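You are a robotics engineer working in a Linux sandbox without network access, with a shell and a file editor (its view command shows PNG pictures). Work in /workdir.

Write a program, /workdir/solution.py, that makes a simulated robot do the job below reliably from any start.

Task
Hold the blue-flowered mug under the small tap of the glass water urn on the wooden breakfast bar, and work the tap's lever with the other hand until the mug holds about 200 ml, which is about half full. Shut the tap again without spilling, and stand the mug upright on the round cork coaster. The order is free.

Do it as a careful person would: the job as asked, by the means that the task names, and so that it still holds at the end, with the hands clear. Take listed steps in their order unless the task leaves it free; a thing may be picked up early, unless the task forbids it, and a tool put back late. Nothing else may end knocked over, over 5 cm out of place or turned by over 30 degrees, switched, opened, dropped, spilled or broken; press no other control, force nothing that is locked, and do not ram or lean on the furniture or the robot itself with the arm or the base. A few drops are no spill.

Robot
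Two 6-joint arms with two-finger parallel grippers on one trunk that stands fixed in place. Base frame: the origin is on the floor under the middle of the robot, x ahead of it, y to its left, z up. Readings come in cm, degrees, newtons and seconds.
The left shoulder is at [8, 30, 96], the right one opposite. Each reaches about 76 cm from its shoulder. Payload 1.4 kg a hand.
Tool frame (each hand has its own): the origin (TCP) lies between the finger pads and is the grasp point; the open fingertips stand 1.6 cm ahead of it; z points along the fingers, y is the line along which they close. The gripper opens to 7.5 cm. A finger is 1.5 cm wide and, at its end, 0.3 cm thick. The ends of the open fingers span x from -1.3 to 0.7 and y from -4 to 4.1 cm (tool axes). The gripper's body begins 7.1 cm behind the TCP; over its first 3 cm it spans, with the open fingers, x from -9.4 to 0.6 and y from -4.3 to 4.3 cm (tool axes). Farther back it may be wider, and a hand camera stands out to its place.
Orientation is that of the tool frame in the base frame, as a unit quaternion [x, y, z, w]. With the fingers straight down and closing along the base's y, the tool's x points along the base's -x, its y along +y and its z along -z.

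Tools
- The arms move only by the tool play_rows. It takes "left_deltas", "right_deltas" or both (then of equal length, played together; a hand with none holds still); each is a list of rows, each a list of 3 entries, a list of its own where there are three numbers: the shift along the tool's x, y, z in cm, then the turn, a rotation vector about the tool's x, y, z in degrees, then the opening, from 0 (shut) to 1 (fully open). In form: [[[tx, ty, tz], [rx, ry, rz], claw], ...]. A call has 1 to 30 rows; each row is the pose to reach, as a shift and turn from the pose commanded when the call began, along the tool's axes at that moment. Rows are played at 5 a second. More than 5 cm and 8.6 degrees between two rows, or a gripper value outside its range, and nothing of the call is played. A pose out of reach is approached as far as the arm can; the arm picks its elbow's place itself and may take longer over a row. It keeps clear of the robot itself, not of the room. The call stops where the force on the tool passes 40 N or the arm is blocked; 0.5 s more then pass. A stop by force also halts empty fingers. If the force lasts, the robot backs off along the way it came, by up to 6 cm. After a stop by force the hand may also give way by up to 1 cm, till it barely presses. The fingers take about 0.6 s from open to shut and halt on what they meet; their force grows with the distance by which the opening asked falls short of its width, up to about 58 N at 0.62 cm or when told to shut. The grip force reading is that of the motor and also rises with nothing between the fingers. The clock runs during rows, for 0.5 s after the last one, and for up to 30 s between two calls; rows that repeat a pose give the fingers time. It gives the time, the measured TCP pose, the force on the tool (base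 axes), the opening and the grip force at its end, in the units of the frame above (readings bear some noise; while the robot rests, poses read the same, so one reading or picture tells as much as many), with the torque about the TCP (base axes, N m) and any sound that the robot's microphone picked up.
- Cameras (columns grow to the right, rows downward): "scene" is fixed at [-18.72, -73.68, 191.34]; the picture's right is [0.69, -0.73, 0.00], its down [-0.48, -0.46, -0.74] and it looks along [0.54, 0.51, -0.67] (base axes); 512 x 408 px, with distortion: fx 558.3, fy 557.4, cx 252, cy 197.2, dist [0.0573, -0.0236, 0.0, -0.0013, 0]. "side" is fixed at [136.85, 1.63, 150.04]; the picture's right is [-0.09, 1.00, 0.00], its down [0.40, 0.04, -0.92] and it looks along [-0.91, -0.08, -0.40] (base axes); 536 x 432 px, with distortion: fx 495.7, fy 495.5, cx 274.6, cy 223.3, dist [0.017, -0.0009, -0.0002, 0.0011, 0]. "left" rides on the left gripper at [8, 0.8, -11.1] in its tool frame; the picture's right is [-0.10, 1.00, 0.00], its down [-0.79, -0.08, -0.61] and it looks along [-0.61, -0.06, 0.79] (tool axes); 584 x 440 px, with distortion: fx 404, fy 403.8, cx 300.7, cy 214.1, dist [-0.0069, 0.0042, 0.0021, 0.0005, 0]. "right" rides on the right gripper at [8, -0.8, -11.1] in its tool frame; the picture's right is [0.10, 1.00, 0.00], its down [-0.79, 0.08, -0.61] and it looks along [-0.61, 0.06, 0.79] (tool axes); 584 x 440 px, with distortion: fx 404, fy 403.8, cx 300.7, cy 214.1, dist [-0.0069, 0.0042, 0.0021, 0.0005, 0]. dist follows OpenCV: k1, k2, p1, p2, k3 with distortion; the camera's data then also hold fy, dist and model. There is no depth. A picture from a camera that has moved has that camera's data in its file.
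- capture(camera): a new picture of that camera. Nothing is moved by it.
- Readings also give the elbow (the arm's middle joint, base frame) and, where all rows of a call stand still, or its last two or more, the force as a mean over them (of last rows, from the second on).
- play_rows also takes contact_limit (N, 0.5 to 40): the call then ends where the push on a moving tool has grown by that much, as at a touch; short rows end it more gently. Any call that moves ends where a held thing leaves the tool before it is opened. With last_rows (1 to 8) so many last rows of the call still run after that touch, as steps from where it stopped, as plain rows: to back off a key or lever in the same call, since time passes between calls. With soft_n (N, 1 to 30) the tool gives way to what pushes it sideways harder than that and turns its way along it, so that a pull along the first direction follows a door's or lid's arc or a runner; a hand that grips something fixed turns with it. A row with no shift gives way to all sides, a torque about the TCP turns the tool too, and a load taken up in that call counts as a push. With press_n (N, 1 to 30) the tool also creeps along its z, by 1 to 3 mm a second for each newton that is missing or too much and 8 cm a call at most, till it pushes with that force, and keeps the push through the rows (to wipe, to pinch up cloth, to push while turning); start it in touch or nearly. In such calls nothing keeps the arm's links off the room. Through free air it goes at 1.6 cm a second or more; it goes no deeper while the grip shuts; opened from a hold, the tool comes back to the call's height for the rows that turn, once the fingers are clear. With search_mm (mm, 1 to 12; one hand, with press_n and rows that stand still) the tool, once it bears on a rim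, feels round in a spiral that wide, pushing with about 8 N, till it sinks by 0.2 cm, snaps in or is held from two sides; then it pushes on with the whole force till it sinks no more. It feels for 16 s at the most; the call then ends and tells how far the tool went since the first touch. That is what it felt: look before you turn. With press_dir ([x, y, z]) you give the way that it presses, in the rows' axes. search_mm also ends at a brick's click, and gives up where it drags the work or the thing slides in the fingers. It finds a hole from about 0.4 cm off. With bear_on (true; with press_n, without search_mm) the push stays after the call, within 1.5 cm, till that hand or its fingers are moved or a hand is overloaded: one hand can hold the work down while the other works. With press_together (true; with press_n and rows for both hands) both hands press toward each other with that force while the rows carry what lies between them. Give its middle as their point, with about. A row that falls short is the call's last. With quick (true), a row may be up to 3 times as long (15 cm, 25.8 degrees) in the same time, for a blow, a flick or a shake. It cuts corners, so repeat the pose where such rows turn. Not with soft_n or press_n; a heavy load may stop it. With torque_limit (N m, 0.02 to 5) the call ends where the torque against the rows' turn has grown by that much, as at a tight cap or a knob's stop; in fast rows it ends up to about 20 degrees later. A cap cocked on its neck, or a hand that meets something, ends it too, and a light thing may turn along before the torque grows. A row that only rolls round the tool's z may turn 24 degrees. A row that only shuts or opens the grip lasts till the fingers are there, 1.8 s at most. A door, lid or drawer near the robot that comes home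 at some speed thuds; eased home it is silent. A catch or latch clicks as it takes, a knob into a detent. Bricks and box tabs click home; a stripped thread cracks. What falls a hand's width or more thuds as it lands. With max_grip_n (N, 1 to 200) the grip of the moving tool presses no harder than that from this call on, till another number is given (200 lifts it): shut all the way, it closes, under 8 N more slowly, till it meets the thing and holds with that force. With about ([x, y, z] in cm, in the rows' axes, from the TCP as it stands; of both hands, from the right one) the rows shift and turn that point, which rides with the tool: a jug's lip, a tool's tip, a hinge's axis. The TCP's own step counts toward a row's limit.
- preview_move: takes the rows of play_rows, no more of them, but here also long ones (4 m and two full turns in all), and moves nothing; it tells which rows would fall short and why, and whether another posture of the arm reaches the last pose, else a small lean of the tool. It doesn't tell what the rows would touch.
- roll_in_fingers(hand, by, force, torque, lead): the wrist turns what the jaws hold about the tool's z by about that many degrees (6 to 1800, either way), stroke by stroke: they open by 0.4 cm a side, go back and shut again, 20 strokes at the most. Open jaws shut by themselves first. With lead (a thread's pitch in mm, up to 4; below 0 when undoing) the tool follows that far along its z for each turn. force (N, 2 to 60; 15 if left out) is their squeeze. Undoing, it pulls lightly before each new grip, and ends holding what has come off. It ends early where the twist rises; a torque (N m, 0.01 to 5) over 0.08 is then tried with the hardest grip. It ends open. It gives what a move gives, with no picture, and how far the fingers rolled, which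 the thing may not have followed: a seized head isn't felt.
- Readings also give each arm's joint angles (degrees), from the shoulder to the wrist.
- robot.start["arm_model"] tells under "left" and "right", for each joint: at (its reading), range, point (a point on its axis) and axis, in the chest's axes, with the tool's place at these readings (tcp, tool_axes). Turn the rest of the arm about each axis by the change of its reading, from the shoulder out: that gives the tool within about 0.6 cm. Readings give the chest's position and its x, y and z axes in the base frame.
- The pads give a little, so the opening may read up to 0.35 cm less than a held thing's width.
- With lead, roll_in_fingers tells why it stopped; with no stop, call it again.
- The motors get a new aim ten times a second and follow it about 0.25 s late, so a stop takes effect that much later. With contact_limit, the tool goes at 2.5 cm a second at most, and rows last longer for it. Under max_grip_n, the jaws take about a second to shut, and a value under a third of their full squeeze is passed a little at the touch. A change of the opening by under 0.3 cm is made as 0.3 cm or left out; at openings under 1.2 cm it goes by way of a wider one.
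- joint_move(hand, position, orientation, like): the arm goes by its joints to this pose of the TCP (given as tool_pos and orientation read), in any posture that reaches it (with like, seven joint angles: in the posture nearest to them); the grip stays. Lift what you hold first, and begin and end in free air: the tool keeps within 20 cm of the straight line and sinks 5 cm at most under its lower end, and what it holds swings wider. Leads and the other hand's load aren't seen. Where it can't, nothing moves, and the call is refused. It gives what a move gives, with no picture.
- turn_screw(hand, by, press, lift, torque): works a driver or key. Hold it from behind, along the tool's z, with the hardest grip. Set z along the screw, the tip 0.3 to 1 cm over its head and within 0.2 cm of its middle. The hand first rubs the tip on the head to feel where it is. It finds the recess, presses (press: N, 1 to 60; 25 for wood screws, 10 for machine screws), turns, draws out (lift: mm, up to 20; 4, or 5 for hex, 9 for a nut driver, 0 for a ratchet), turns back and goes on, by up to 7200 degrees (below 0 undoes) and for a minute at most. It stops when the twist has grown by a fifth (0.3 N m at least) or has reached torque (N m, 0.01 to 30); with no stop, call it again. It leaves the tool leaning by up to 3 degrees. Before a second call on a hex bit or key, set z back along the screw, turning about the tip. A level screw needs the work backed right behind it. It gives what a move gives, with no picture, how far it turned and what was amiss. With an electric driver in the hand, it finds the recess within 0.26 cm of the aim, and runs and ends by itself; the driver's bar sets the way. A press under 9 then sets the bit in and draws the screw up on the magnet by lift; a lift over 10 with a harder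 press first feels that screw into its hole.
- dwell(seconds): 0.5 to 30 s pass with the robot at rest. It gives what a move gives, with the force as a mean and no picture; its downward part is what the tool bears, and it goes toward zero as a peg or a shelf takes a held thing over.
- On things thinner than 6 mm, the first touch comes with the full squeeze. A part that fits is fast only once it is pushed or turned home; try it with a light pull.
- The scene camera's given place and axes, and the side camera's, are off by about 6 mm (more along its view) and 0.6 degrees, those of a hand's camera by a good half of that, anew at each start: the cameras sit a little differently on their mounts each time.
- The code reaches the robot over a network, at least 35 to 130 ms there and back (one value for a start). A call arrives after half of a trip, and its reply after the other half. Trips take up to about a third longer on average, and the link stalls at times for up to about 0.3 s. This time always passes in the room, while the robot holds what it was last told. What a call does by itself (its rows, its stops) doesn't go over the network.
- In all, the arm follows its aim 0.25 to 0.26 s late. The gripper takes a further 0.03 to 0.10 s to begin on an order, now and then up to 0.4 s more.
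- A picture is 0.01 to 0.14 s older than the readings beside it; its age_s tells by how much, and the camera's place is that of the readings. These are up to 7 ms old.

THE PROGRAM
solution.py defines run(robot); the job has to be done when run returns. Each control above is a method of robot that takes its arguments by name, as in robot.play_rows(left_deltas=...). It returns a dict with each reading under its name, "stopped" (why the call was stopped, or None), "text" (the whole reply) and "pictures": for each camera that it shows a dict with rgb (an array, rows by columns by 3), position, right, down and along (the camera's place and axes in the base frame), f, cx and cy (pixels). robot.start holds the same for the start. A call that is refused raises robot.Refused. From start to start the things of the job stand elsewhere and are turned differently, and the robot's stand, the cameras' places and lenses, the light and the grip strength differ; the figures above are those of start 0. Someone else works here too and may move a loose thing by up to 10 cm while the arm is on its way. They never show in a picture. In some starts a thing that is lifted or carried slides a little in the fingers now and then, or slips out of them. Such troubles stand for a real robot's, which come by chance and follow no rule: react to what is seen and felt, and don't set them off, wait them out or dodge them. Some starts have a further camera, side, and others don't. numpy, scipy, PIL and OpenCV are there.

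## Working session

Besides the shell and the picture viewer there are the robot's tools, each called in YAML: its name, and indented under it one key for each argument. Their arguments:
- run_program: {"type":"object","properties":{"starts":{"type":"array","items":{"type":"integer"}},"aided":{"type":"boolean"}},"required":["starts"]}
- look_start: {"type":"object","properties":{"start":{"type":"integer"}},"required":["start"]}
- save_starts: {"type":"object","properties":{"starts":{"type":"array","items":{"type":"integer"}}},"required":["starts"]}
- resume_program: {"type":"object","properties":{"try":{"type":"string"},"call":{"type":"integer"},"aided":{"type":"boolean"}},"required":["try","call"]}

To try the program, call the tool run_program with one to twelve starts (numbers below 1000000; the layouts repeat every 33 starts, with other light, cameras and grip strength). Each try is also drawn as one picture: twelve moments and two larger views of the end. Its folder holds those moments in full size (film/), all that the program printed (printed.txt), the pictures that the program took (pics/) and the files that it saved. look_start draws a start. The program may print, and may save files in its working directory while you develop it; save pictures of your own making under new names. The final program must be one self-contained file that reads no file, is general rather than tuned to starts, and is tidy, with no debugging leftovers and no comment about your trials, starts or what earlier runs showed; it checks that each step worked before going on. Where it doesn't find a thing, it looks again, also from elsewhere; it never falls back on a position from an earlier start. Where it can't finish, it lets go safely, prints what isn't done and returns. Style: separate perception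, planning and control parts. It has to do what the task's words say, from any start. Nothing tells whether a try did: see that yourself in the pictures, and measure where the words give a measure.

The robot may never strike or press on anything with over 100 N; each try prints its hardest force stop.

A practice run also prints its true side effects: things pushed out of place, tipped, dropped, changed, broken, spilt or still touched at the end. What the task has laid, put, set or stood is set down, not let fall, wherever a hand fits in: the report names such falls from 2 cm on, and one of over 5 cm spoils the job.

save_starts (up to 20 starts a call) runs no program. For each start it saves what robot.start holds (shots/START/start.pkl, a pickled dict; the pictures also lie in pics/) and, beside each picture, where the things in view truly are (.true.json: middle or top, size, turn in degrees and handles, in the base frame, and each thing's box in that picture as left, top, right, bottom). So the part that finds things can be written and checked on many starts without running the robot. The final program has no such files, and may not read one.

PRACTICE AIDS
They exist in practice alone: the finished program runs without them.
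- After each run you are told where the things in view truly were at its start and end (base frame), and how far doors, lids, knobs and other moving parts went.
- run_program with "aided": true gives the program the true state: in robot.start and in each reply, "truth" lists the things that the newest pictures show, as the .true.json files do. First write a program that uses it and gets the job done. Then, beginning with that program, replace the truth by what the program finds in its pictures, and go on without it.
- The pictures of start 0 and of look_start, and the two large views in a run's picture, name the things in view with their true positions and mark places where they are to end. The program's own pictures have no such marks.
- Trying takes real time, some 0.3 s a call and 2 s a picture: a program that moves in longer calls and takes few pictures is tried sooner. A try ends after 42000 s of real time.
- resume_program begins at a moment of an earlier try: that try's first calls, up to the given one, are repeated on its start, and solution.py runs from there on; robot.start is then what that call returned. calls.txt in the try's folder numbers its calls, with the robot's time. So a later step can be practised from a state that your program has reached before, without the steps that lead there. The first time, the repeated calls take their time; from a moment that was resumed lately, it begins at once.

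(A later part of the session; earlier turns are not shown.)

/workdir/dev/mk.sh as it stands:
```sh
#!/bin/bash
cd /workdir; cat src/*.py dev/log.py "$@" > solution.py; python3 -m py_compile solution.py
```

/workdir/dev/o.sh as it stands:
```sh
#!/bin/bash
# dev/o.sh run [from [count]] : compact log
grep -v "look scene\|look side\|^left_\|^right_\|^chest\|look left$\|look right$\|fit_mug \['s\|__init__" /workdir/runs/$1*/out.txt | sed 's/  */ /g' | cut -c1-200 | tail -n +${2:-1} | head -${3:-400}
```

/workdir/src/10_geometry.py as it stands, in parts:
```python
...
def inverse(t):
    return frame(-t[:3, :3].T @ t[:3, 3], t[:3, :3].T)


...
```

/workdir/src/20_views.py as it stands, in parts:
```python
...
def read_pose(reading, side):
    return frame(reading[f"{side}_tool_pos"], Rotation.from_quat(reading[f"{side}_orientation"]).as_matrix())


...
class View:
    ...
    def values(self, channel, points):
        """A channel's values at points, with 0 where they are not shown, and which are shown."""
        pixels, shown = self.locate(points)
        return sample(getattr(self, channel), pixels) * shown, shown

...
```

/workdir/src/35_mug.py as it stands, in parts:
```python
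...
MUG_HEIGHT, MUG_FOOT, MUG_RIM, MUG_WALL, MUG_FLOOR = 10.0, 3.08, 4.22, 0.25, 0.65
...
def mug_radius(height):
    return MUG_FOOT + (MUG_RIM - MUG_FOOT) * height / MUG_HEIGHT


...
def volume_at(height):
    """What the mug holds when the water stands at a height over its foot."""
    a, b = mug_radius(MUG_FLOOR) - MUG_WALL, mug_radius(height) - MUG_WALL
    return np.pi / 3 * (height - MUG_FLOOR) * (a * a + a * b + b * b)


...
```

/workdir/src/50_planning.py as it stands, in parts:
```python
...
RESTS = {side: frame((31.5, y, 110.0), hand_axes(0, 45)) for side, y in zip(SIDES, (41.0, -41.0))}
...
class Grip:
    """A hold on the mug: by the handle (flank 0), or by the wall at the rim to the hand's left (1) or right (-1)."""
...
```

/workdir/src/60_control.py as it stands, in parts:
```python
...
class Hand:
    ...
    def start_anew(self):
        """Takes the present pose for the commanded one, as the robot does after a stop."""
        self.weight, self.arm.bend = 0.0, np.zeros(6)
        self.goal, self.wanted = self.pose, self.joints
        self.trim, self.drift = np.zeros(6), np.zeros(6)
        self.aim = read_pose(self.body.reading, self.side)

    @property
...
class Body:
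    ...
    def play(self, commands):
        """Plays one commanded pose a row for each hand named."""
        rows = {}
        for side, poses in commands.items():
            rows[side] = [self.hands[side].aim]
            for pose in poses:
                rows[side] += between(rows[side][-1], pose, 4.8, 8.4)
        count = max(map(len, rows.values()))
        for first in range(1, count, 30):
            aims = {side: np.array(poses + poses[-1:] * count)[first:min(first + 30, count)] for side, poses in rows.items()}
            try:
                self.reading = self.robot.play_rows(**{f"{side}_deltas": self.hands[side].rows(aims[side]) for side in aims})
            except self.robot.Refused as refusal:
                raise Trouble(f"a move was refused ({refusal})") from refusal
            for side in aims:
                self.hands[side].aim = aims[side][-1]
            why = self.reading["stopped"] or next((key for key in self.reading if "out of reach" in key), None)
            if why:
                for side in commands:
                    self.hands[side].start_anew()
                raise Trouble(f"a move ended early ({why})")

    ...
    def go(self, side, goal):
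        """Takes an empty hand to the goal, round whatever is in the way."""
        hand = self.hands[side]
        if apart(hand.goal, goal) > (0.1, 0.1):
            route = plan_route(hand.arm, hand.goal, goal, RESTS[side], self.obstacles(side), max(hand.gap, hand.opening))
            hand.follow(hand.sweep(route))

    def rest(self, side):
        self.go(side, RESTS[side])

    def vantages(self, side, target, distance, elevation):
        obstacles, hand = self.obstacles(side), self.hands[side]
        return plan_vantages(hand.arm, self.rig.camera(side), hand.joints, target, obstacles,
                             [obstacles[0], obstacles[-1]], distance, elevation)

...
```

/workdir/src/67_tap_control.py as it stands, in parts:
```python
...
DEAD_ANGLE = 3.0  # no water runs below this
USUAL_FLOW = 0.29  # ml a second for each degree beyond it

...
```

```bash
cd /workdir; python3 - <<'EOF'
def sub(f,a,b):
    s=open(f).read(); assert a in s,(f,a); open(f,'w').write(s.replace(a,b))
sub('src/60_control.py','''                for side in commands:
                    self.hands[side].start_anew()
''','''                for hand in self.hands.values():
                    hand.start_anew()
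''')
sub('src/60_control.py','''        self.aim = read_pose(self.body.reading, self.side)
''','''        self.aim, self.aim_known = read_pose(self.body.reading, self.side), False
''')
sub('src/60_control.py','''    def rest(self, side):
        self.go(side, RESTS[side])
''','''    def rest(self, side):
        """Takes an empty hand out of the way; where it comes to stand tells where its command lies."""
        hand = self.hands[side]
        self.go(side, RESTS[side])
        if not hand.aim_known:
            hand.aim, hand.aim_known = hand.aim @ inverse(hand.goal) @ hand.pose, True
''')
sub('src/35_mug.py','''    a, b = mug_radius(MUG_FLOOR) - MUG_WALL, mug_radius(height) - MUG_WALL
''','''    a, b = mug_radius(MUG_FLOOR) - 0.6 * MUG_WALL, mug_radius(height) - 0.6 * MUG_WALL
''')
sub('src/67_tap_control.py','USUAL_FLOW = 0.29','USUAL_FLOW = 0.31')
EOF
dev/mk.sh; cd dev; (python3 mock.py -s > ms.txt 2>&1 &) ; python3 mock.py -m > mm.txt 2>&1; sleep 20; grep -v "^The mug stands" ms.txt | cut -c1-190; echo; grep -v "^The mug stands" mm.txt | cut -c1-190
```

```text
Could not fill the mug this time, as a move ended early (the held thing left the tool).
0 253s calls 92 pics 64 water 199 off 0.0 rR lH lH {'furn': 1.8, 'arms': 2.6, 'slack': 10.1, 'tap': 3.6, 'mug': 1.4, 'inset': 4.8, 'mug-urn': 1.0} 7
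Could not fill the mug this time, as a move ended early (the held thing left the tool).
1 198s calls 70 pics 48 water 201 off 0.0 rR lH {'furn': 3.0, 'arms': 2.6, 'slack': 11.0, 'tap': 4.0, 'mug': 1.4, 'inset': 5.5, 'mug-urn': 1.0} 5
Could not fill the mug this time, as a move ended early (the held thing left the tool).
2 223s calls 81 pics 58 water 201 off 0.0 rH rH lH {'furn': 1.4, 'arms': 3.3, 'slack': 11.0, 'tap': 1.8, 'mug': 1.4, 'inset': 7.2, 'mug-urn': 1.0} 5
Could not fill the mug this time, as a move ended early (the held thing left the tool).
3 221s calls 78 pics 56 water 201 off 0.0 rH lH lH {'furn': 3.1, 'arms': 2.2, 'slack': 8.7, 'tap': 4.0, 'mug': 1.4, 'inset': 4.2, 'mug-urn': 1.0} 5
Could not fill the mug this time, as a move ended early (the held thing left the tool).
Could not fill the mug this time, as the hands have no way to bring the mug there.
Could not fill the mug this time, as the hands have no way to bring the mug there.
Could not fill the mug this time, as the hands have no way to bring the mug there.
Could not fill the mug this time, as the hands have no way to bring the mug there.
Could not fill the mug this time, as the hands have no way to bring the mug there.
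Could not fill the mug this time, as the hands have no way to bring the mug there.
Could not fill the mug this time, as the hands have no way to bring the mug there.
Could not fill the mug this time, as the hands have no way to bring the mug there.
Could not fill the mug this time, as the hands have no way to bring the mug there.
Could not fill the mug this time, as the hands have no way to bring the mug there.
Could not fill the mug this time, as the hands have no way to bring the mug there.
Not done: fill the mug; stand it on the coaster.
4 277s calls 77 pics 76 water 0 off 17.2 rH lH {'furn': 1.5, 'arms': 11.2, 'slack': 11.0, 'tap': 3.4, 'mug': 1.4, 'inset': 7.9, 'mug-urn': 1.4} 15
Could not fill the mug this time, as a move ended early (the held thing left the tool).
5 277s calls 106 pics 74 water 201 off 0.0 rR lH lH lH {'furn': 1.9, 'arms': 2.0, 'slack': (0.5, 57), 'tap': 2.5, 'mug': 1.4, 'inset': 3.5, 'mug-urn': 1.0} 5
Could not fill the mug this time, as a move ended early (the held thing left the tool).
6 249s calls 92 pics 63 water 203 off 0.0 rH lH lH {'furn': 1.8, 'arms': 2.2, 'slack': 10.5, 'tap': 3.6, 'mug': 1.4, 'inset': 6.0, 'mug-urn': 1.0} 6
Could not fill the mug this time, as a move ended early (the held thing left the tool).
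7 220s calls 79 pics 57 water 200 off 0.0 rH rH lH {'furn': 3.5, 'arms': 1.3, 'slack': 9.2, 'tap': 3.5, 'mug': 1.4, 'inset': 9.0, 'mug-urn': 1.0} 5
Could not fill the mug this time, as a move ended early (the held thing left the tool).
8 250s calls 92 pics 67 water 200 off 0.0 rR rH rH lH {'furn': 2.3, 'arms': 2.3, 'slack': 5.0, 'tap': 2.6, 'mug': 1.4, 'inset': 3.9, 'mug-urn': 1.0} 6
Could not fill the mug this time, as a move ended early (the held thing left the tool).
9 251s calls 91 pics 68 water 201 off 0.0 rR rH lH lH {'furn': 3.6, 'arms': 2.2, 'slack': 5.1, 'tap': 3.6, 'mug': 1.4, 'inset': 9.5, 'mug-urn': 1.0} 6
Could not fill the mug this time, as a move ended early (the held thing left the tool).
10 297s calls 109 pics 79 water 201 off 0.0 rR lR rH rH lH {'furn': 2.2, 'arms': 2.0, 'slack': 6.7, 'tap': 1.9, 'mug': 1.4, 'inset': 4.8, 'mug-urn': 1.0} 8
Could not fill the mug this time, as a move ended early (the held thing left the tool).
11 253s calls 94 pics 69 water 201 off 0.0 rR rH lH lH {'furn': 2.0, 'arms': 1.8, 'slack': 7.8, 'tap': 3.8, 'mug': 1.4, 'inset': 5.5, 'mug-urn': 1.0} 7
Could not fill the mug this time, as a move ended early (the held thing left the tool).
12 260s calls 95 pics 69 water 201 off 0.0 rR rR lH lH {'furn': 1.4, 'arms': 2.6, 'slack': 10.6, 'tap': 2.9, 'mug': 1.4, 'inset': 5.9, 'mug-urn': 1.0} 6
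Could not fill the mug this time, as a move ended early (the held thing left the tool).
13 188s calls 65 pics 46 water 201 off 0.0 lH lH {'furn': 1.8, 'arms': 2.2, 'slack': 5.7, 'tap': 2.6, 'mug': 1.4, 'inset': 4.5, 'mug-urn': 1.0} 4
Could not fill the mug this time, as a move ended early (the held thing left the tool).
14 255s calls 93 pics 63 water 199 off 0.0 rH lH lH {'furn': 2.4, 'arms': 2.0, 'slack': (0.5, 55), 'tap': 2.5, 'mug': 1.4, 'inset': 4.0, 'mug-urn': 1.0} 4
Could not fill the mug this time, as a move ended early (the held thing left the tool).
16 230s calls 82 pics 59 water 201 off 0.0 rR rR lH {'furn': 3.0, 'arms': 2.0, 'slack': 3.8, 'tap': (0.3, 38), 'mug': 1.4, 'inset': 2.5, 'mug-urn': 1.0} 4
Could not fill the mug this time, as a move ended early (the held thing left the tool).
17 225s calls 80 pics 58 water 200 off 0.0 rR lH lH {'furn': 1.8, 'arms': 2.9, 'slack': 10.1, 'tap': 3.5, 'mug': 1.4, 'inset': 4.1, 'mug-urn': 1.0} 5
Could not fill the mug this time, as a move ended early (the held thing left the tool).
18 262s calls 94 pics 71 water 201 off 0.0 rR lH rH lH {'furn': 1.4, 'arms': 1.7, 'slack': 10.9, 'tap': 3.0, 'mug': 1.4, 'inset': 3.8, 'mug-urn': 1.0} 5
Could not fill the mug this time, as a move ended early (the held thing left the tool).
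19 223s calls 80 pics 58 water 197 off 0.0 rR rH lH {'furn': 1.4, 'arms': 1.7, 'slack': 7.0, 'tap': 2.7, 'mug': 1.4, 'inset': 6.3, 'mug-urn': 1.0} 5
Could not fill the mug this time, as a move ended early (the held thing left the tool).
23 250s calls 91 pics 68 water 201 off 0.0 rR rH lH lH {'furn': 3.2, 'arms': 3.3, 'slack': 5.9, 'tap': 2.5, 'mug': 1.4, 'inset': 6.8, 'mug-urn': 1.0} 5
Could not fill the mug this time, as a move ended early (the held thing left the tool).
Could not fill the mug this time, as the hands have no way to bring the mug there.
Could not fill the mug this time, as the hands have no way to bring the mug there.
Could not fill the mug this time, as the hands have no way to bring the mug there.
Could not fill the mug this time, as the hands have no way to bring the mug there.
Could not fill the mug this time, as the hands have no way to bring the mug there.
Could not fill the mug this time, as the hands have no way to bring the mug there.
Could not fill the mug this time, as the hands have no way to bring the mug there.
Could not fill the mug this time, as the hands have no way to bring the mug there.
Could not fill the mug this time, as the hands have no way to bring the mug there.
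Could not fill the mug this time, as the hands have no way to bring the mug there.
Could not fill the mug this time, as the hands have no way to bring the mug there.
Not done: fill the mug; stand it on the coaster.
27 267s calls 73 pics 74 water 0 off 32.0 rR rH {'furn': 4.0, 'arms': 11.2, 'slack': 4.9, 'tap': 7.6, 'mug': 1.4, 'inset': 7.6, 'mug-urn': 1.7} 9
Could not fill the mug this time, as a move ended early (the held thing left the tool).
29 251s calls 92 pics 68 water 201 off 0.0 rR rH lH lH {'furn': 3.5, 'arms': 2.9, 'slack': 11.0, 'tap': 2.9, 'mug': 1.4, 'inset': 2.2, 'mug-urn': 1.0} 4
Could not fill the mug this time, as a move ended early (the held thing left the tool).
30 220s calls 79 pics 56 water 201 off 0.0 rH lH lH {'furn': 3.3, 'arms': 2.9, 'slack': 10.9, 'tap': 3.0, 'mug': (-0.1, 1), 'inset': 3.3, 'mug-urn': 1.0} 5
Could not fill the mug this time, as a move ended early (the held thing left the tool).
31 228s calls 82 pics 60 water 197 off 0.0 rR rH lH {'furn': 3.4, 'arms': 2.9, 'slack': 10.5, 'tap': 3.5, 'mug': 1.4, 'inset': 4.1, 'mug-urn': 1.0} 5

Could not fill the mug this time, as the mug is not where it was.
0 213s calls 73 pics 53 water 198 off 0.0 rR lH {'furn': 3.3, 'arms': 2.6, 'slack': 10.1, 'tap': 3.6, 'mug': 1.4, 'inset': 4.3, 'mug-urn': 1.0} 6
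Could not fill the mug this time, as the mug is not where it was.
1 204s calls 72 pics 52 water 200 off 0.0 rR lH {'furn': 3.0, 'arms': 2.6, 'slack': 11.0, 'tap': 4.0, 'mug': 1.4, 'inset': 5.5, 'mug-urn': 1.0} 5
Could not fill the mug this time, as the mug is not where it was.
2 192s calls 62 pics 45 water 201 off 0.0 lH {'furn': 2.5, 'arms': 3.3, 'slack': 11.0, 'tap': 1.8, 'mug': 1.4, 'inset': 7.7, 'mug-urn': 1.0} 4
Could not fill the mug this time, as the mug is not where it was.
3 187s calls 61 pics 45 water 201 off 0.0 lH {'furn': 3.1, 'arms': 2.2, 'slack': 8.7, 'tap': 4.0, 'mug': 1.4, 'inset': 4.2, 'mug-urn': 1.0} 5
Could not fill the mug this time, as the mug is not where it was.
4 214s calls 74 pics 55 water 201 off 0.0 rH lH {'furn': 1.5, 'arms': 2.3, 'slack': 7.7, 'tap': 3.4, 'mug': 1.4, 'inset': 5.1, 'mug-urn': 1.0} 6
Could not fill the mug this time, as the mug is not where it was.
5 219s calls 75 pics 54 water 201 off 0.0 rR lH {'furn': 3.0, 'arms': 2.0, 'slack': (-2.0, 21), 'tap': 2.5, 'mug': 1.4, 'inset': 3.5, 'mug-urn': 1.0} 4
Could not fill the mug this time, as the mug is not where it was.
6 211s calls 73 pics 55 water 201 off 0.0 rH lH {'furn': 3.4, 'arms': 2.2, 'slack': 10.5, 'tap': 3.6, 'mug': 1.4, 'inset': 8.1, 'mug-urn': 1.0} 5
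Could not fill the mug this time, as the mug is not where it was.
7 213s calls 73 pics 55 water 201 off 0.0 rH lH {'furn': 3.5, 'arms': 1.3, 'slack': 1.4, 'tap': 3.5, 'mug': 1.4, 'inset': 7.8, 'mug-urn': 1.0} 5
Could not fill the mug this time, as the mug is not where it was.
8 260s calls 96 pics 73 water 200 off 0.0 rR rR rH lH {'furn': 2.3, 'arms': 2.3, 'slack': 9.7, 'tap': 2.6, 'mug': 1.4, 'inset': 6.8, 'mug-urn': 1.0} 6
Could not fill the mug this time, as the mug is not where it was.
9 236s calls 85 pics 64 water 197 off 0.0 rR rH lH {'furn': 3.6, 'arms': 2.2, 'slack': 7.1, 'tap': 4.0, 'mug': 1.4, 'inset': 5.3, 'mug-urn': 1.0} 6
Could not fill the mug this time, as the mug is not where it was.
10 282s calls 101 pics 73 water 201 off 0.0 lR lH rH lH {'furn': 3.3, 'arms': 2.0, 'slack': 6.5, 'tap': 2.5, 'mug': 1.4, 'inset': 4.4, 'mug-urn': 1.0} 7
Could not fill the mug this time, as the mug is not where it was.
11 238s calls 85 pics 62 water 197 off 0.0 rR rH lH {'furn': 3.6, 'arms': 1.8, 'slack': 7.8, 'tap': 3.8, 'mug': 1.4, 'inset': 5.5, 'mug-urn': 1.0} 6
Could not fill the mug this time, as the mug is not where it was.
12 245s calls 87 pics 63 water 197 off 0.0 rR rR lH {'furn': 3.0, 'arms': 2.6, 'slack': 7.2, 'tap': 2.9, 'mug': 1.4, 'inset': 5.9, 'mug-urn': 1.0} 6
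Could not fill the mug this time, as the mug is not where it was.
13 183s calls 59 pics 44 water 197 off 0.0 lH {'furn': 2.6, 'arms': 2.2, 'slack': 11.0, 'tap': 4.0, 'mug': (0.6, 11), 'inset': 4.5, 'mug-urn': 1.0} 4
Could not fill the mug this time, as the mug is not where it was.
14 221s calls 75 pics 56 water 197 off 0.0 rH lH {'furn': 3.0, 'arms': 2.0, 'slack': 11.0, 'tap': 2.5, 'mug': 1.4, 'inset': 4.0, 'mug-urn': 1.0} 4
Could not fill the mug this time, as the mug is not where it was.
16 244s calls 87 pics 65 water 201 off 0.0 rR rR lH {'furn': 3.0, 'arms': 2.0, 'slack': 10.9, 'tap': 2.0, 'mug': 1.4, 'inset': 2.5, 'mug-urn': 1.0} 4
Could not fill the mug this time, as the mug is not where it was.
17 206s calls 72 pics 52 water 197 off 0.0 rR lH {'furn': 1.8, 'arms': 2.9, 'slack': 10.1, 'tap': 2.2, 'mug': 1.4, 'inset': 5.0, 'mug-urn': 1.0} 5
Could not fill the mug this time, as the mug is not where it was.
18 272s calls 97 pics 74 water 197 off 0.0 rR lH rH lH {'furn': 1.4, 'arms': 1.7, 'slack': 10.7, 'tap': 3.0, 'mug': 1.4, 'inset': 3.8, 'mug-urn': 1.0} 5
Could not fill the mug this time, as the mug is not where it was.
19 233s calls 82 pics 62 water 201 off 0.0 rR rH lH {'furn': 1.4, 'arms': 1.7, 'slack': 8.8, 'tap': 2.7, 'mug': 1.4, 'inset': 5.8, 'mug-urn': 1.0} 6
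Could not fill the mug this time, as the mug is not where it was.
23 241s calls 86 pics 63 water 197 off 0.0 rR rH lH {'furn': 3.3, 'arms': 3.3, 'slack': 5.9, 'tap': 3.6, 'mug': 1.4, 'inset': 6.8, 'mug-urn': 1.0} 5
Could not fill the mug this time, as the mug is not where it was.
27 244s calls 84 pics 63 water 198 off 0.0 lH rH lH {'furn': 1.4, 'arms': 1.7, 'slack': 4.1, 'tap': 2.8, 'mug': 1.4, 'inset': 4.1, 'mug-urn': 1.0} 4
Could not fill the mug this time, as the mug is not where it was.
29 244s calls 86 pics 64 water 200 off 0.0 rR rH lH {'furn': 2.0, 'arms': 2.9, 'slack': 1.4, 'tap': 2.9, 'mug': 1.4, 'inset': 2.2, 'mug-urn': 1.0} 4
Could not fill the mug this time, as the mug is not where it was.
30 207s calls 73 pics 54 water 201 off 0.0 rH lH {'furn': 3.3, 'arms': 2.9, 'slack': 10.9, 'tap': 3.0, 'mug': (-0.1, 1), 'inset': 9.1, 'mug-urn': 1.0} 5
Could not fill the mug this time, as the mug is not where it was.
31 246s calls 88 pics 64 water 200 off 0.0 rR rH lH {'furn': 2.2, 'arms': 2.9, 'slack': 6.0, 'tap': 3.5, 'mug': 1.4, 'inset': 4.1, 'mug-urn': 1.0} 6
```

run_program:
  starts: [15,20,21,22]
  aided: true

```text
start 15: the program ran to its end; ended at 273 s after 138 calls; force stops 0; side effects: none; picture: runs/025_start15/film.png
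truly, at the start (base frame, cm): floral mug middle [54.6, -19.8, 100.0], turned -97.0 degrees; cork coaster middle [68.7, 19.9, 95.3], turned 99.0 degrees
truly, at the end (base frame, cm): floral mug middle [53.1, -18.2, 100.0], turned 180.0 degrees; cork coaster middle [68.7, 19.9, 95.3], turned 99.0 degrees
truly, parts that move: water filter urn tap turns from 0 (shut) to 80 (open) degrees: 0 at the start, 0 to 0 on the way, 0 at the end
Could not fill the mug this time, as the hands have no way to bring the mug there.
Could not fill the mug this time, as the hands have no way to bring the mug there.
Could not fill the mug this time, as the hands have no way to bring the mug there.
Could not fill the mug this time, as the hands have no way to bring the mug there.
Could not fill the mug this time, as the hands have no way to bring the mug there.
Could not fill the mug this time, as the hands have no way to bring the mug there.
Could not fill the mug this time, as the hands have no way to bring the mug there.
Could not fill the mug this time, as the hands have no way to bring the mug there.
Could not fill the mug this time, as the hands have no way to bring the mug there.
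Could not fill the mug this time, as the hands have no way to bring the mug there.
Could not fill the mug this time, as the hands have no way to bring the mug there.
Could not fill the mug this time, as the hands have no way to bring the mug there.
Not done: fill the mug; stand it on the coaster.

start 20: the program ran to its end; ended at 242 s after 140 calls; force stops 0; side effects: none; picture: runs/025_start20/film.png
truly, at the start (base frame, cm): floral mug middle [59.0, -23.0, 100.0], turned -149.0 degrees; cork coaster middle [52.6, 14.6, 95.3], turned -23.0 degrees; water filter urn tap middle [51.7, -4.0, 113.1], turned to 0.0 degrees (shut 0.0, open 80.0)
truly, at the end (base frame, cm): floral mug middle [51.5, 16.6, 100.7], turned 123.0 degrees; cork coaster middle [52.9, 14.6, 95.3], turned -22.0 degrees; water filter urn tap middle [51.7, -3.8, 113.1], turned to -0.0 degrees (shut 0.0, open 80.0)
truly, parts that move: water filter urn tap turns from 0 (shut) to 80 (open) degrees: 0 at the start, 0 to 34.5 on the way, -0 at the end
Could not fill the mug this time, as the mug is not where it was.
The mug stands on the coaster with about 205 ml of water.

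start 21: the program ran to its end; ended at 427 s after 253 calls; force stops 0; side effects: none; picture: runs/025_start21/film.png
truly, at the start (base frame, cm): floral mug middle [57.0, -28.6, 100.0], turned -21.0 degrees; cork coaster middle [71.8, 9.3, 95.3], turned -43.0 degrees
truly, at the end (base frame, cm): floral mug middle [69.4, 10.0, 100.7], turned 157.0 degrees; cork coaster middle [71.8, 9.3, 95.3], turned -43.0 degrees
truly, parts that move: water filter urn tap turns from 0 (shut) to 80 (open) degrees: 0 at the start, 0 to 20.8 on the way, 0 at the end
Could not fill the mug this time, as the mug has slipped.
Could not fill the mug this time, as the mug has slipped.
Could not fill the mug this time, as the mug has slipped.
Could not stand it on the coaster this time, as the mug has slipped.
The mug stands on the coaster with about 203 ml of water.

start 22: the program ran to its end; ended at 399 s after 235 calls; force stops 0; side effects: none; picture: runs/025_start22/film.png
truly, at the start (base frame, cm): floral mug middle [59.9, -14.3, 100.0], turned 167.0 degrees; cork coaster middle [53.3, 23.7, 95.3], turned 8.0 degrees; water filter urn tap middle [54.6, 6.0, 113.1], turned to 0.0 degrees (shut 0.0, open 80.0)
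truly, at the end (base frame, cm): floral mug middle [52.0, 26.1, 100.7], turned 124.0 degrees; cork coaster middle [53.3, 23.8, 95.3], turned 7.0 degrees; water filter urn tap middle [54.6, 6.3, 113.1], turned to -0.0 degrees (shut 0.0, open 80.0)
truly, parts that move: water filter urn tap turns from 0 (shut) to 80 (open) degrees: 0 at the start, 0 to 34.2 on the way, -0 at the end
Could not fill the mug this time, as the mug is not where it was.
Could not fill the mug this time, as a move ended early (left hand out of reach, approached as far as the arm can).
Could not fill the mug this time, as a move ended early (stopped in row 7 (left hand): the held thing left the tool; the commanded pose is now the measured one).
Could not fill the mug this time, as the mug has slipped.
Could not stand it on the coaster this time, as the mug has slipped.
The mug stands on the coaster with about 199 ml of water.
```

View /workdir/runs/025_start20/film.png

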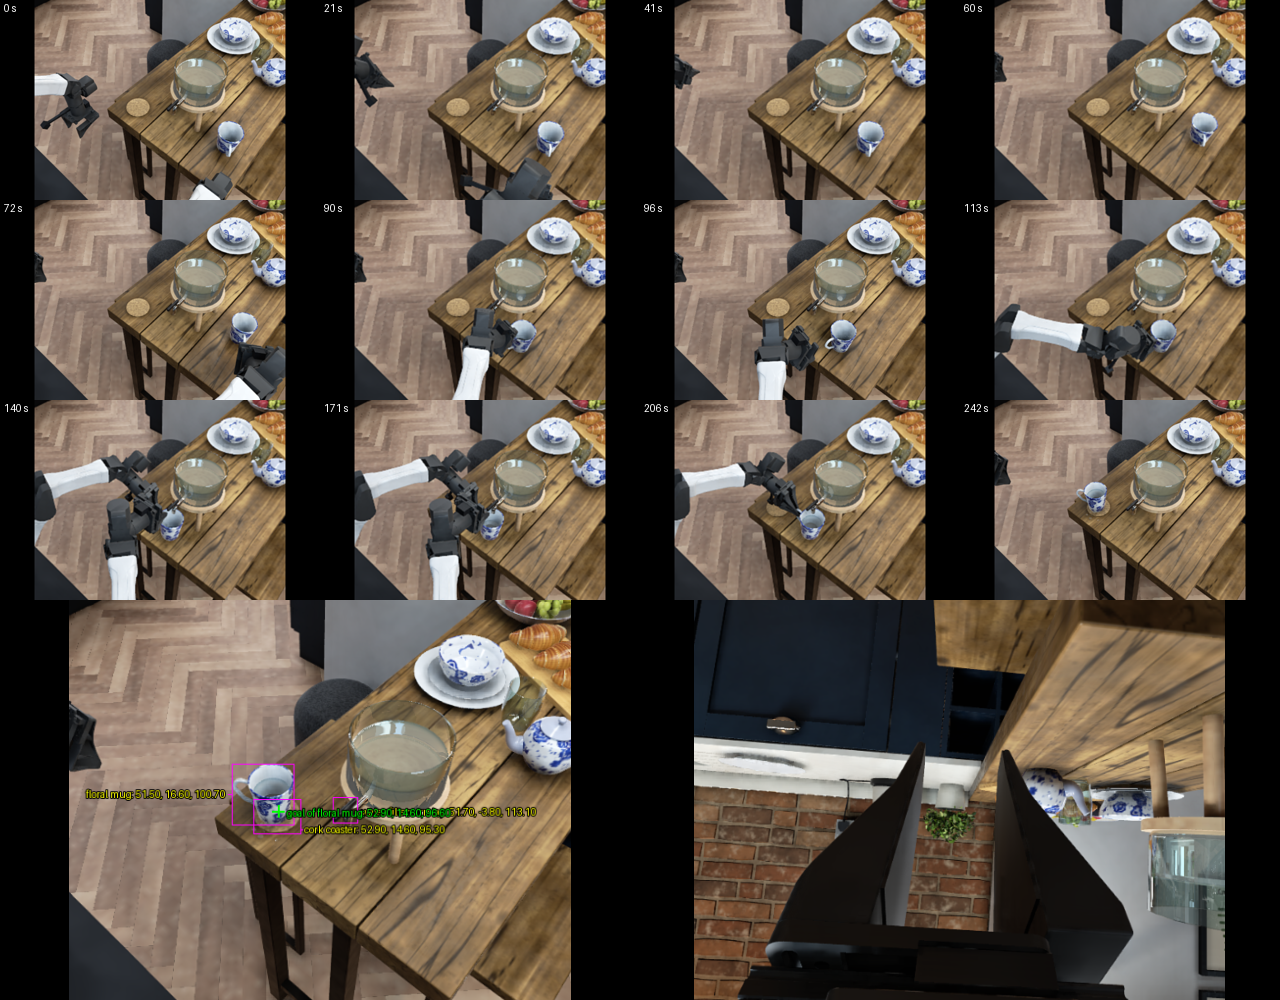

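```bash
cd /workdir; dev/o.sh 025_start15 1 45
```

```text
 #24 [27.0] calibrate {'left': 923, 'right': 1035} [array([-0.32, -0.05, -0.12, -0.82, 0.09, -0.45]), array([-0.29, 0.25, 0.01, 0.38, -1.13, 2.96])]
 fit_urn 16 [-0.38 1.25 0.03 0. ] 0.62 1658
 find_coaster 0.88
 fit_coaster ['left', 'right', 'left', 'right', 'left', 'right', 'left', 'right', 'left', 'right', 'left', 'right', 'left', 'right', 'scene', 'side'] [ 0.53 -0.39 -0.05] 0.7 520
 find_mug 10.22
 fit_mug 16 [-0.01 -0. -0.8 -0.88 0.14] 0.56 729 1.0 400.0
 fit_mug ['left'] [ 0. 0. -0. -0. -0.] 0.0 0 0.0 0.0
 fit_mug ['right'] [-0. -0. -0.29 -0.3 0.18] 0.75 79 1.0 48.0
 fit_mug ['left'] [-0. 0. 0.2 0.14 0.01] 0.67 9 0.0 0.0
 fit_mug ['right'] [-0.01 -0. -0.31 0.18 0.27] 0.96 69 1.0 44.0
 fit_mug ['left'] [ 0. 0. -0. -0. -0.] 0.0 0 0.0 0.0
 fit_mug ['right'] [-0. -0. -0.07 -0.05 0.12] 0.58 88 1.0 48.0
 fit_mug ['left'] [-0. 0. 0.35 0.19 0.08] 0.68 11 0.0 0.0
 fit_mug ['right'] [ 0. -0. -0.28 -0.28 0.16] 0.89 88 1.0 48.0
 fit_mug ['left'] [-0. 0. 0.17 0.43 -0.01] 0.57 88 1.0 48.0
 fit_mug ['right'] [-0. -0. -0.12 -0.04 0.05] 0.75 39 1.0 25.0
 fit_mug ['left'] [ 0. 0. -0. -0. -0.] 0.0 0 0.0 0.0
 fit_mug ['right'] [ 0. -0. -0.13 0.04 -0.12] 0.87 9 0.0 0.0
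 fit_mug ['left'] [ 0. 0. -0. -0. -0.] 0.0 0 0.0 0.0
 fit_mug ['right'] [ 0.01 0. -0.3 -0.36 0.2 ] 0.91 76 1.0 44.0
 handle -98.0 1.52 -1.38
 station (2.3877445765604595, Station(grip=Grip(side='left', pitch=65, flank=0, heading=180.0), yaw=-70.0, pitch=80, angle=35))
 legs 276 [('r', 50, 1, 165, [55.0, -18.0], 172), ('l', 65, 0, 180, [62.0, 2.0], 112)]
#25 [40.7] pick_up Grip(side='right', pitch=50, flank=1, heading=165.0)
 #28 [48.1] look right TRUE mug [ 54.84 -17.81 95. ] yaw -97.0 tilt 0 lever 0.0
 fit_mug ['right'] [ 0. 0. 0.23 -0.13 -0.08] 0.77 55 1.0 42.0
 fit_mug ['right'] [ 0. 0. 0.03 -0.01 0. ] 0.77 55 1.0 42.0
 handle -2.0 0.38 -0.18
 #30 [48.1] sight [ 54.54 -18.69 95.13] yaw -100 tilt 0.0
 #31 [50.3] reach right err [0.1 0.31 0.19] 0.5 trim [0. 0. 0. 0. 0. 0.]
 #32 [50.3] look right TRUE mug [ 54.84 -17.81 95. ] yaw -97.0 tilt 0 lever 0.0
 fit_mug ['right'] [-0. 0. -0.07 0.09 0.03] 0.91 40 1.0 19.0
 #32 [50.3] sight [ 54.65 -18.64 95.16] yaw -100 tilt 0.0
 #33 [53.0] reach right err [0. 0.18 0.08] 0.4 trim [0. 0. 0. 0. 0. 0.]
 #34 [54.4] fingers right 0.0 gap 0.8 F [-0.5, -0.2, 2.8] off [-0.01 0.08 0.22]
 #35 [54.4] look right TRUE mug [ 55.14 -17.6 95.1 ] yaw -94.0 tilt 3 lever 0.0
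 fit_mug ['right'] [ 1.2 2.01 -0.53 0.28 -0.13] 0.78 40 1.0 34.0
 #36 [56.6] reach right err [ 0.01 0.11 -0.28] 1.1 trim [0. 0. 0. 0. 0. 0.]
 #37 [56.6] look right TRUE mug [ 55.2 -17.4 96.1] yaw -93.0 tilt 3 lever 0.0
 pattern [-0. 0.02 0.17 -0.03 0.02 -0. ] 1.0 668
 #37 [56.6] check_hold [ 55. -17.95 96.09] yaw -100 tilt 1.8 floor 95.16 in hand [-0.75 0.33 -0.37] [0.7 2.61 0.38]
#37 [56.6] carry_along
 #39 [60.5] look right TRUE mug [ 55.24 -17.81 97. ] yaw -136.0 tilt 2 lever 0.0
 pattern [ 0.1 -0.17 0.44 0.08 -0.02 -0.02] 0.92 668
 #39 [60.5] check_hold [ 54.74 -18.31 96.86] yaw -143 tilt 0.2 floor 95.16 in hand [-0.7 0.29 -0.44] [0.5 2.87 0.03]
```

```bash
cd /workdir; cat > dev/o.sh <<'EOF'
#!/bin/bash
# dev/o.sh run [from [count]] : compact log after the survey
sed -n '/station (/,$p' /workdir/runs/$1*/out.txt | grep -v "look scene\|look side\|^left_\|^right_\|^chest\|look left$\|look right$\|fit_mug \['s\|__init__\| reach " | sed 's/  */ /g; s/TRUE mug/T/; s/ lever -\?0.0$//; s/\[ /[/g; s/Grip(side=//; s/floor [0-9.]* //' | cut -c1-170 | tail -n +${2:-1} | head -${3:-400}
EOF
dev/o.sh 025_start15 18 28; echo; echo ==== 21; dev/o.sh 025_start21 | grep -B7 "PRINT Could"
```

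```text
#37 [56.6] carry_along
 #39 [60.5] look right T [55.24 -17.81 97. ] yaw -136.0 tilt 2
 pattern [0.1 -0.17 0.44 0.08 -0.02 -0.02] 0.92 668
 #39 [60.5] check_hold [54.74 -18.31 96.86] yaw -143 tilt 0.2 in hand [-0.7 0.29 -0.44] [0.5 2.87 0.03]
 #41 [64.4] look right T [55.3 -18.13 96.9 ] yaw 179.0 tilt 2
 pattern [0.05 0.08 0.04 -0.01 -0.01 -0.02] 0.83 668
 #41 [64.4] check_hold [54.8 -18.25 96.88] yaw 172 tilt 0.4 in hand [-0.67 0.3 -0.42] [0.48 2.79 -0.04]
#42 [65.5] set_down
 #45 [71.5] fingers right 4.4 gap 4.38 F [-0.6, -0.1, 0.0] off [-0.19 0.15 0.05]
 #47 [74.5] look right T [55.1 -18.2 95. ] yaw 180.0 tilt 0
 fit_mug ['right'] [0. 0. 0.32 -0.26 0.04] 0.69 60 1.0 44.0
 fit_mug ['right'] [0. 0. 0.01 -0. 0. ] 0.69 60 1.0 44.0
 handle 6.0 0.81 -0.27
 #49 [74.5] sight [54.43 -18.18 95.2 ] yaw 178 tilt 0.0
PRINT Could not fill the mug this time, as the hands have no way to bring the mug there.
#49 [74.5] set_down
#50 [80.4] find_mug_again
 #52 [84.7] look left T [55.1 -18.2 95. ] yaw 180.0 tilt 0
 #55 [93.0] look right T [55.1 -18.2 95. ] yaw 180.0 tilt 0
 find_mug 4.66
 fit_mug 4 [-0.01 0. 0.06 0.19 0.08] 0.66 352 1.0 192.0
 fit_mug ['left'] [0. -0. -0.07 0.08 0.55] 0.79 88 1.0 48.0
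 fit_mug ['right'] [-0. -0. -0.36 -0.05 0.26] 0.94 88 1.0 48.0
 handle 178.0 0.77 -0.61
 station (2.3877445765604595, Station(grip='left', pitch=65, flank=0, heading=180.0), yaw=-70.0, pitch=80, angle=35))
PRINT Could not fill the mug this time, as the hands have no way to bring the mug there.
#58 [96.9] set_down
#58 [96.9] find_mug_again

==== 21
 fit_mug ['right'] [0. -0. 0.04 0.46 -0.07] 0.79 40 1.0 23.0
 #31 [46.9] sight [54.16 -28.28 94.89] yaw -18 tilt 0.0
 #33 [50.6] fingers right 0.0 gap 1.07 F [0.4, -2.0, 3.8] off [0.05 0.02 -0.14]
 #34 [50.6] look right T [55.05 -27.95 95.1 ] yaw -22.0 tilt 1
 fit_mug ['right'] [1.78 0.25 0.05 0.29 -0.14] 0.82 36 1.0 39.0
 #40 [56.5] look right T [55.77 -26.88 95.1 ] yaw -15.0 tilt 6
 pattern [-0.16 0.57 -0.09 0.03 0. 0.02] -0.06 626
PRINT Could not fill the mug this time, as the mug has slipped.
--
 pattern [0.39 0.11 0.23 -0.01 0.01 -0.01] 0.86 621
 #72 [107.4] check_hold [55.48 -27.35 96.27] yaw -42 tilt 0.7 in hand [-0.18 0.45 -0.08] [2.32 1.17 -0.17]
 #74 [110.8] look right T [56.82 -27.42 96.9 ] yaw -82.0 tilt 1
 pattern [-0.02 -0.29 -0.14 0.01 0.02 0.01] 0.8 621
 #74 [110.8] check_hold [55.71 -27.5 96.53] yaw -79 tilt 0.3 in hand [-0.16 0.49 -0.09] [2.56 0.99 -0.05]
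 #76 [114.3] look right T [54.87 -21.25 96.5 ] yaw -119.0 tilt 1
 pattern [0.2 -0.25 0.15 0.01 -0. -0.03] 0.73 621
PRINT Could not fill the mug this time, as the mug has slipped.
--
 fit_mug ['right'] [0. 0. 0.09 0.17 -0.08] 0.59 71 0.93 35.0
 #102 [159.8] look right T [54.54 -20.63 96.5 ] yaw -118.0 tilt 1
 pattern [-0.33 -0.11 -0.15 -0. 0.01 0. ] 0.99 837
 #102 [159.8] check_hold [53.36 -20.9 96.14] yaw -117 tilt 0.7 in hand [-0.17 0.08 -0.22] [0.21 0.07 0.58]
#102 [159.8] carry_along
 #104 [163.2] look right T [60.44 -15.23 95.5 ] yaw -118.0 tilt 7
 pattern [-0.28 -0.11 0.43 0.01 -0.02 -0.02] 0.11 837
PRINT Could not fill the mug this time, as the mug has slipped.
--
 fit_mug ['left'] [0. 0. -0.18 -0.33 -0.05] 0.74 60 0.98 42.0
 #200 [336.1] sight [64.7 -1.18 95.09] yaw 176 tilt 0.0
 #203 [340.1] fingers left 0.0 gap 0.78 F [3.2, -2.6, 1.1] off [-0.04 -0.08 -0.09]
 #204 [340.1] look left T [65.6 -1.34 95. ] yaw 176.0 tilt 0
 fit_mug ['left'] [0.01 0. -0.05 0.17 0.1 ] 0.7 65 1.0 30.0
 #210 [346.2] look left T [65.5 -1.4 96.3] yaw 177.0 tilt 18
 pattern [-0.22 19.6 0.21 0.08 -0. 0.18] 0.98 736
PRINT Could not stand it on the coaster this time, as the mug has slipped.
```

```bash
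cd /workdir; echo ==== 22; dev/o.sh 025_start22 | grep -B8 "PRINT Could"
```

```text
==== 22
#25 [41.6] pick_up 'left', pitch=65, flank=0, heading=180.0)
 #27 [47.7] look left T [61.85 -14.75 95. ] yaw 167.0 tilt 0
 fit_mug ['left'] [-0. 0. 0.08 0.22 -0.15] 0.76 76 0.99 48.0
 fit_mug ['left'] [-0. 0. 0. 0. -0.] 0.76 76 0.99 48.0
 handle -2.0 0.53 -0.23
 #29 [47.7] sight [60.42 -14.78 94.78] yaw 166 tilt 0.0
 #31 [49.8] look left T [67.94 -11.58 95. ] yaw 166.0 tilt 0
 fit_mug ['left'] [-0. -0. 0.53 -0.48 0.06] 0.33 62 0.7 42.0
PRINT Could not fill the mug this time, as the mug is not where it was.
--
 #45 [81.5] sight [66.81 -11.76 94.84] yaw 166 tilt 0.0
 #48 [84.7] look left T [67.94 -11.58 95. ] yaw 166.0 tilt 0
 fit_mug ['left'] [0. 0. 0.26 0.27 -0.07] 0.82 47 0.98 43.0
 #48 [84.7] sight [66.49 -11.96 94.77] yaw 166 tilt 0.0
 #54 [91.6] fingers left 0.0 gap 0.77 F [3.7, -3.8, 2.5] off [0.27 -0.05 0.55]
 #55 [91.6] look left T [68.05 -11.75 95. ] yaw 167.0 tilt 0
 fit_mug ['left'] [-0. 0. -0.22 -0.07 -0.01] 0.56 54 0.97 40.0
SOUND 58 ['left hand out of reach, approached as far as the arm can: row 1 (row 1: the arm is stretched; short by 1.5 cm and 2.0 degrees)']
PRINT Could not fill the mug this time, as a move ended early (left hand out of reach, approached as far as the arm can).
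--
 #109 [175.1] fingers left 0.0 gap 0.77 F [0.6, -1.2, 1.8] off [0.03 0.04 -0.06]
 #110 [175.1] look left T [57.54 -4.88 95. ] yaw 166.0 tilt 0
 fit_mug ['left'] [-0. 0. 0. -0.03 0.01] 0.72 69 1.0 36.0
 #112 [177.4] look left T [57.74 -4.78 96.6 ] yaw 166.0 tilt 0
 pattern [0.75 0.01 0.03 -0. -0.01 -0.02] 0.99 798
 #112 [177.4] check_hold [56.26 -4.73 96.16] yaw 166 tilt 0.4 in hand [0.02 0.12 0.11] [0.24 0.16 -0.61]
#112 [177.4] carry_along
STOP 113 stopped in row 7 (left hand): the held thing left the tool; the commanded pose is now the measured one
PRINT Could not fill the mug this time, as a move ended early (stopped in row 7 (left hand): the held thing left the tool; the commanded pose is now the measured one).
--
 #131 [213.8] look left T [55.69 -3.25 95. ] yaw 161.0 tilt 0
 fit_mug ['left'] [0. 0. -0.28 -0.13 -0.08] 0.88 64 0.99 42.0
 #131 [213.8] sight [54.45 -3.2 94.67] yaw 160 tilt 0.0
 #134 [218.1] fingers left 0.0 gap 0.77 F [1.1, -1.8, -0.5] off [-0.1 0.15 -0.02]
 #135 [218.1] look left T [55.68 -3.18 95. ] yaw 160.0 tilt 0
 fit_mug ['left'] [0. 0. -0.02 -0.08 0.07] 0.78 69 0.99 37.0
 #139 [222.1] look left T [55.09 -2.85 95.2 ] yaw 161.0 tilt 2
 pattern [-0.25 0.45 -0.08 0.01 0.04 -0.04] 0.03 805
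PRINT Could not fill the mug this time, as the mug has slipped.
--
#215 [356.2] stand_on_coaster
 legs 80 [('l', 65, 0, 180, [52.0, 24.0], 126)]
#215 [356.2] carry_along
 #217 [359.9] look left T [53.85 14.65 97.6 ] yaw 112.0 tilt 5
 pattern [-0.06 0.26 -0.43 0.01 -0. 0.01] 0.87 807
 #217 [359.9] check_hold [53.09 15.26 97.08] yaw 114 tilt 0.7 in hand [1.61 -0. -1.48] [0.65 -12.66 1.61]
 #219 [363.3] look left T [53.42 23.44 97.4 ] yaw 124.0 tilt 7
 pattern [0.35 2.22 -0. 0.07 -0.01 0.06] 0.9 807
PRINT Could not stand it on the coaster this time, as the mug has slipped.
```

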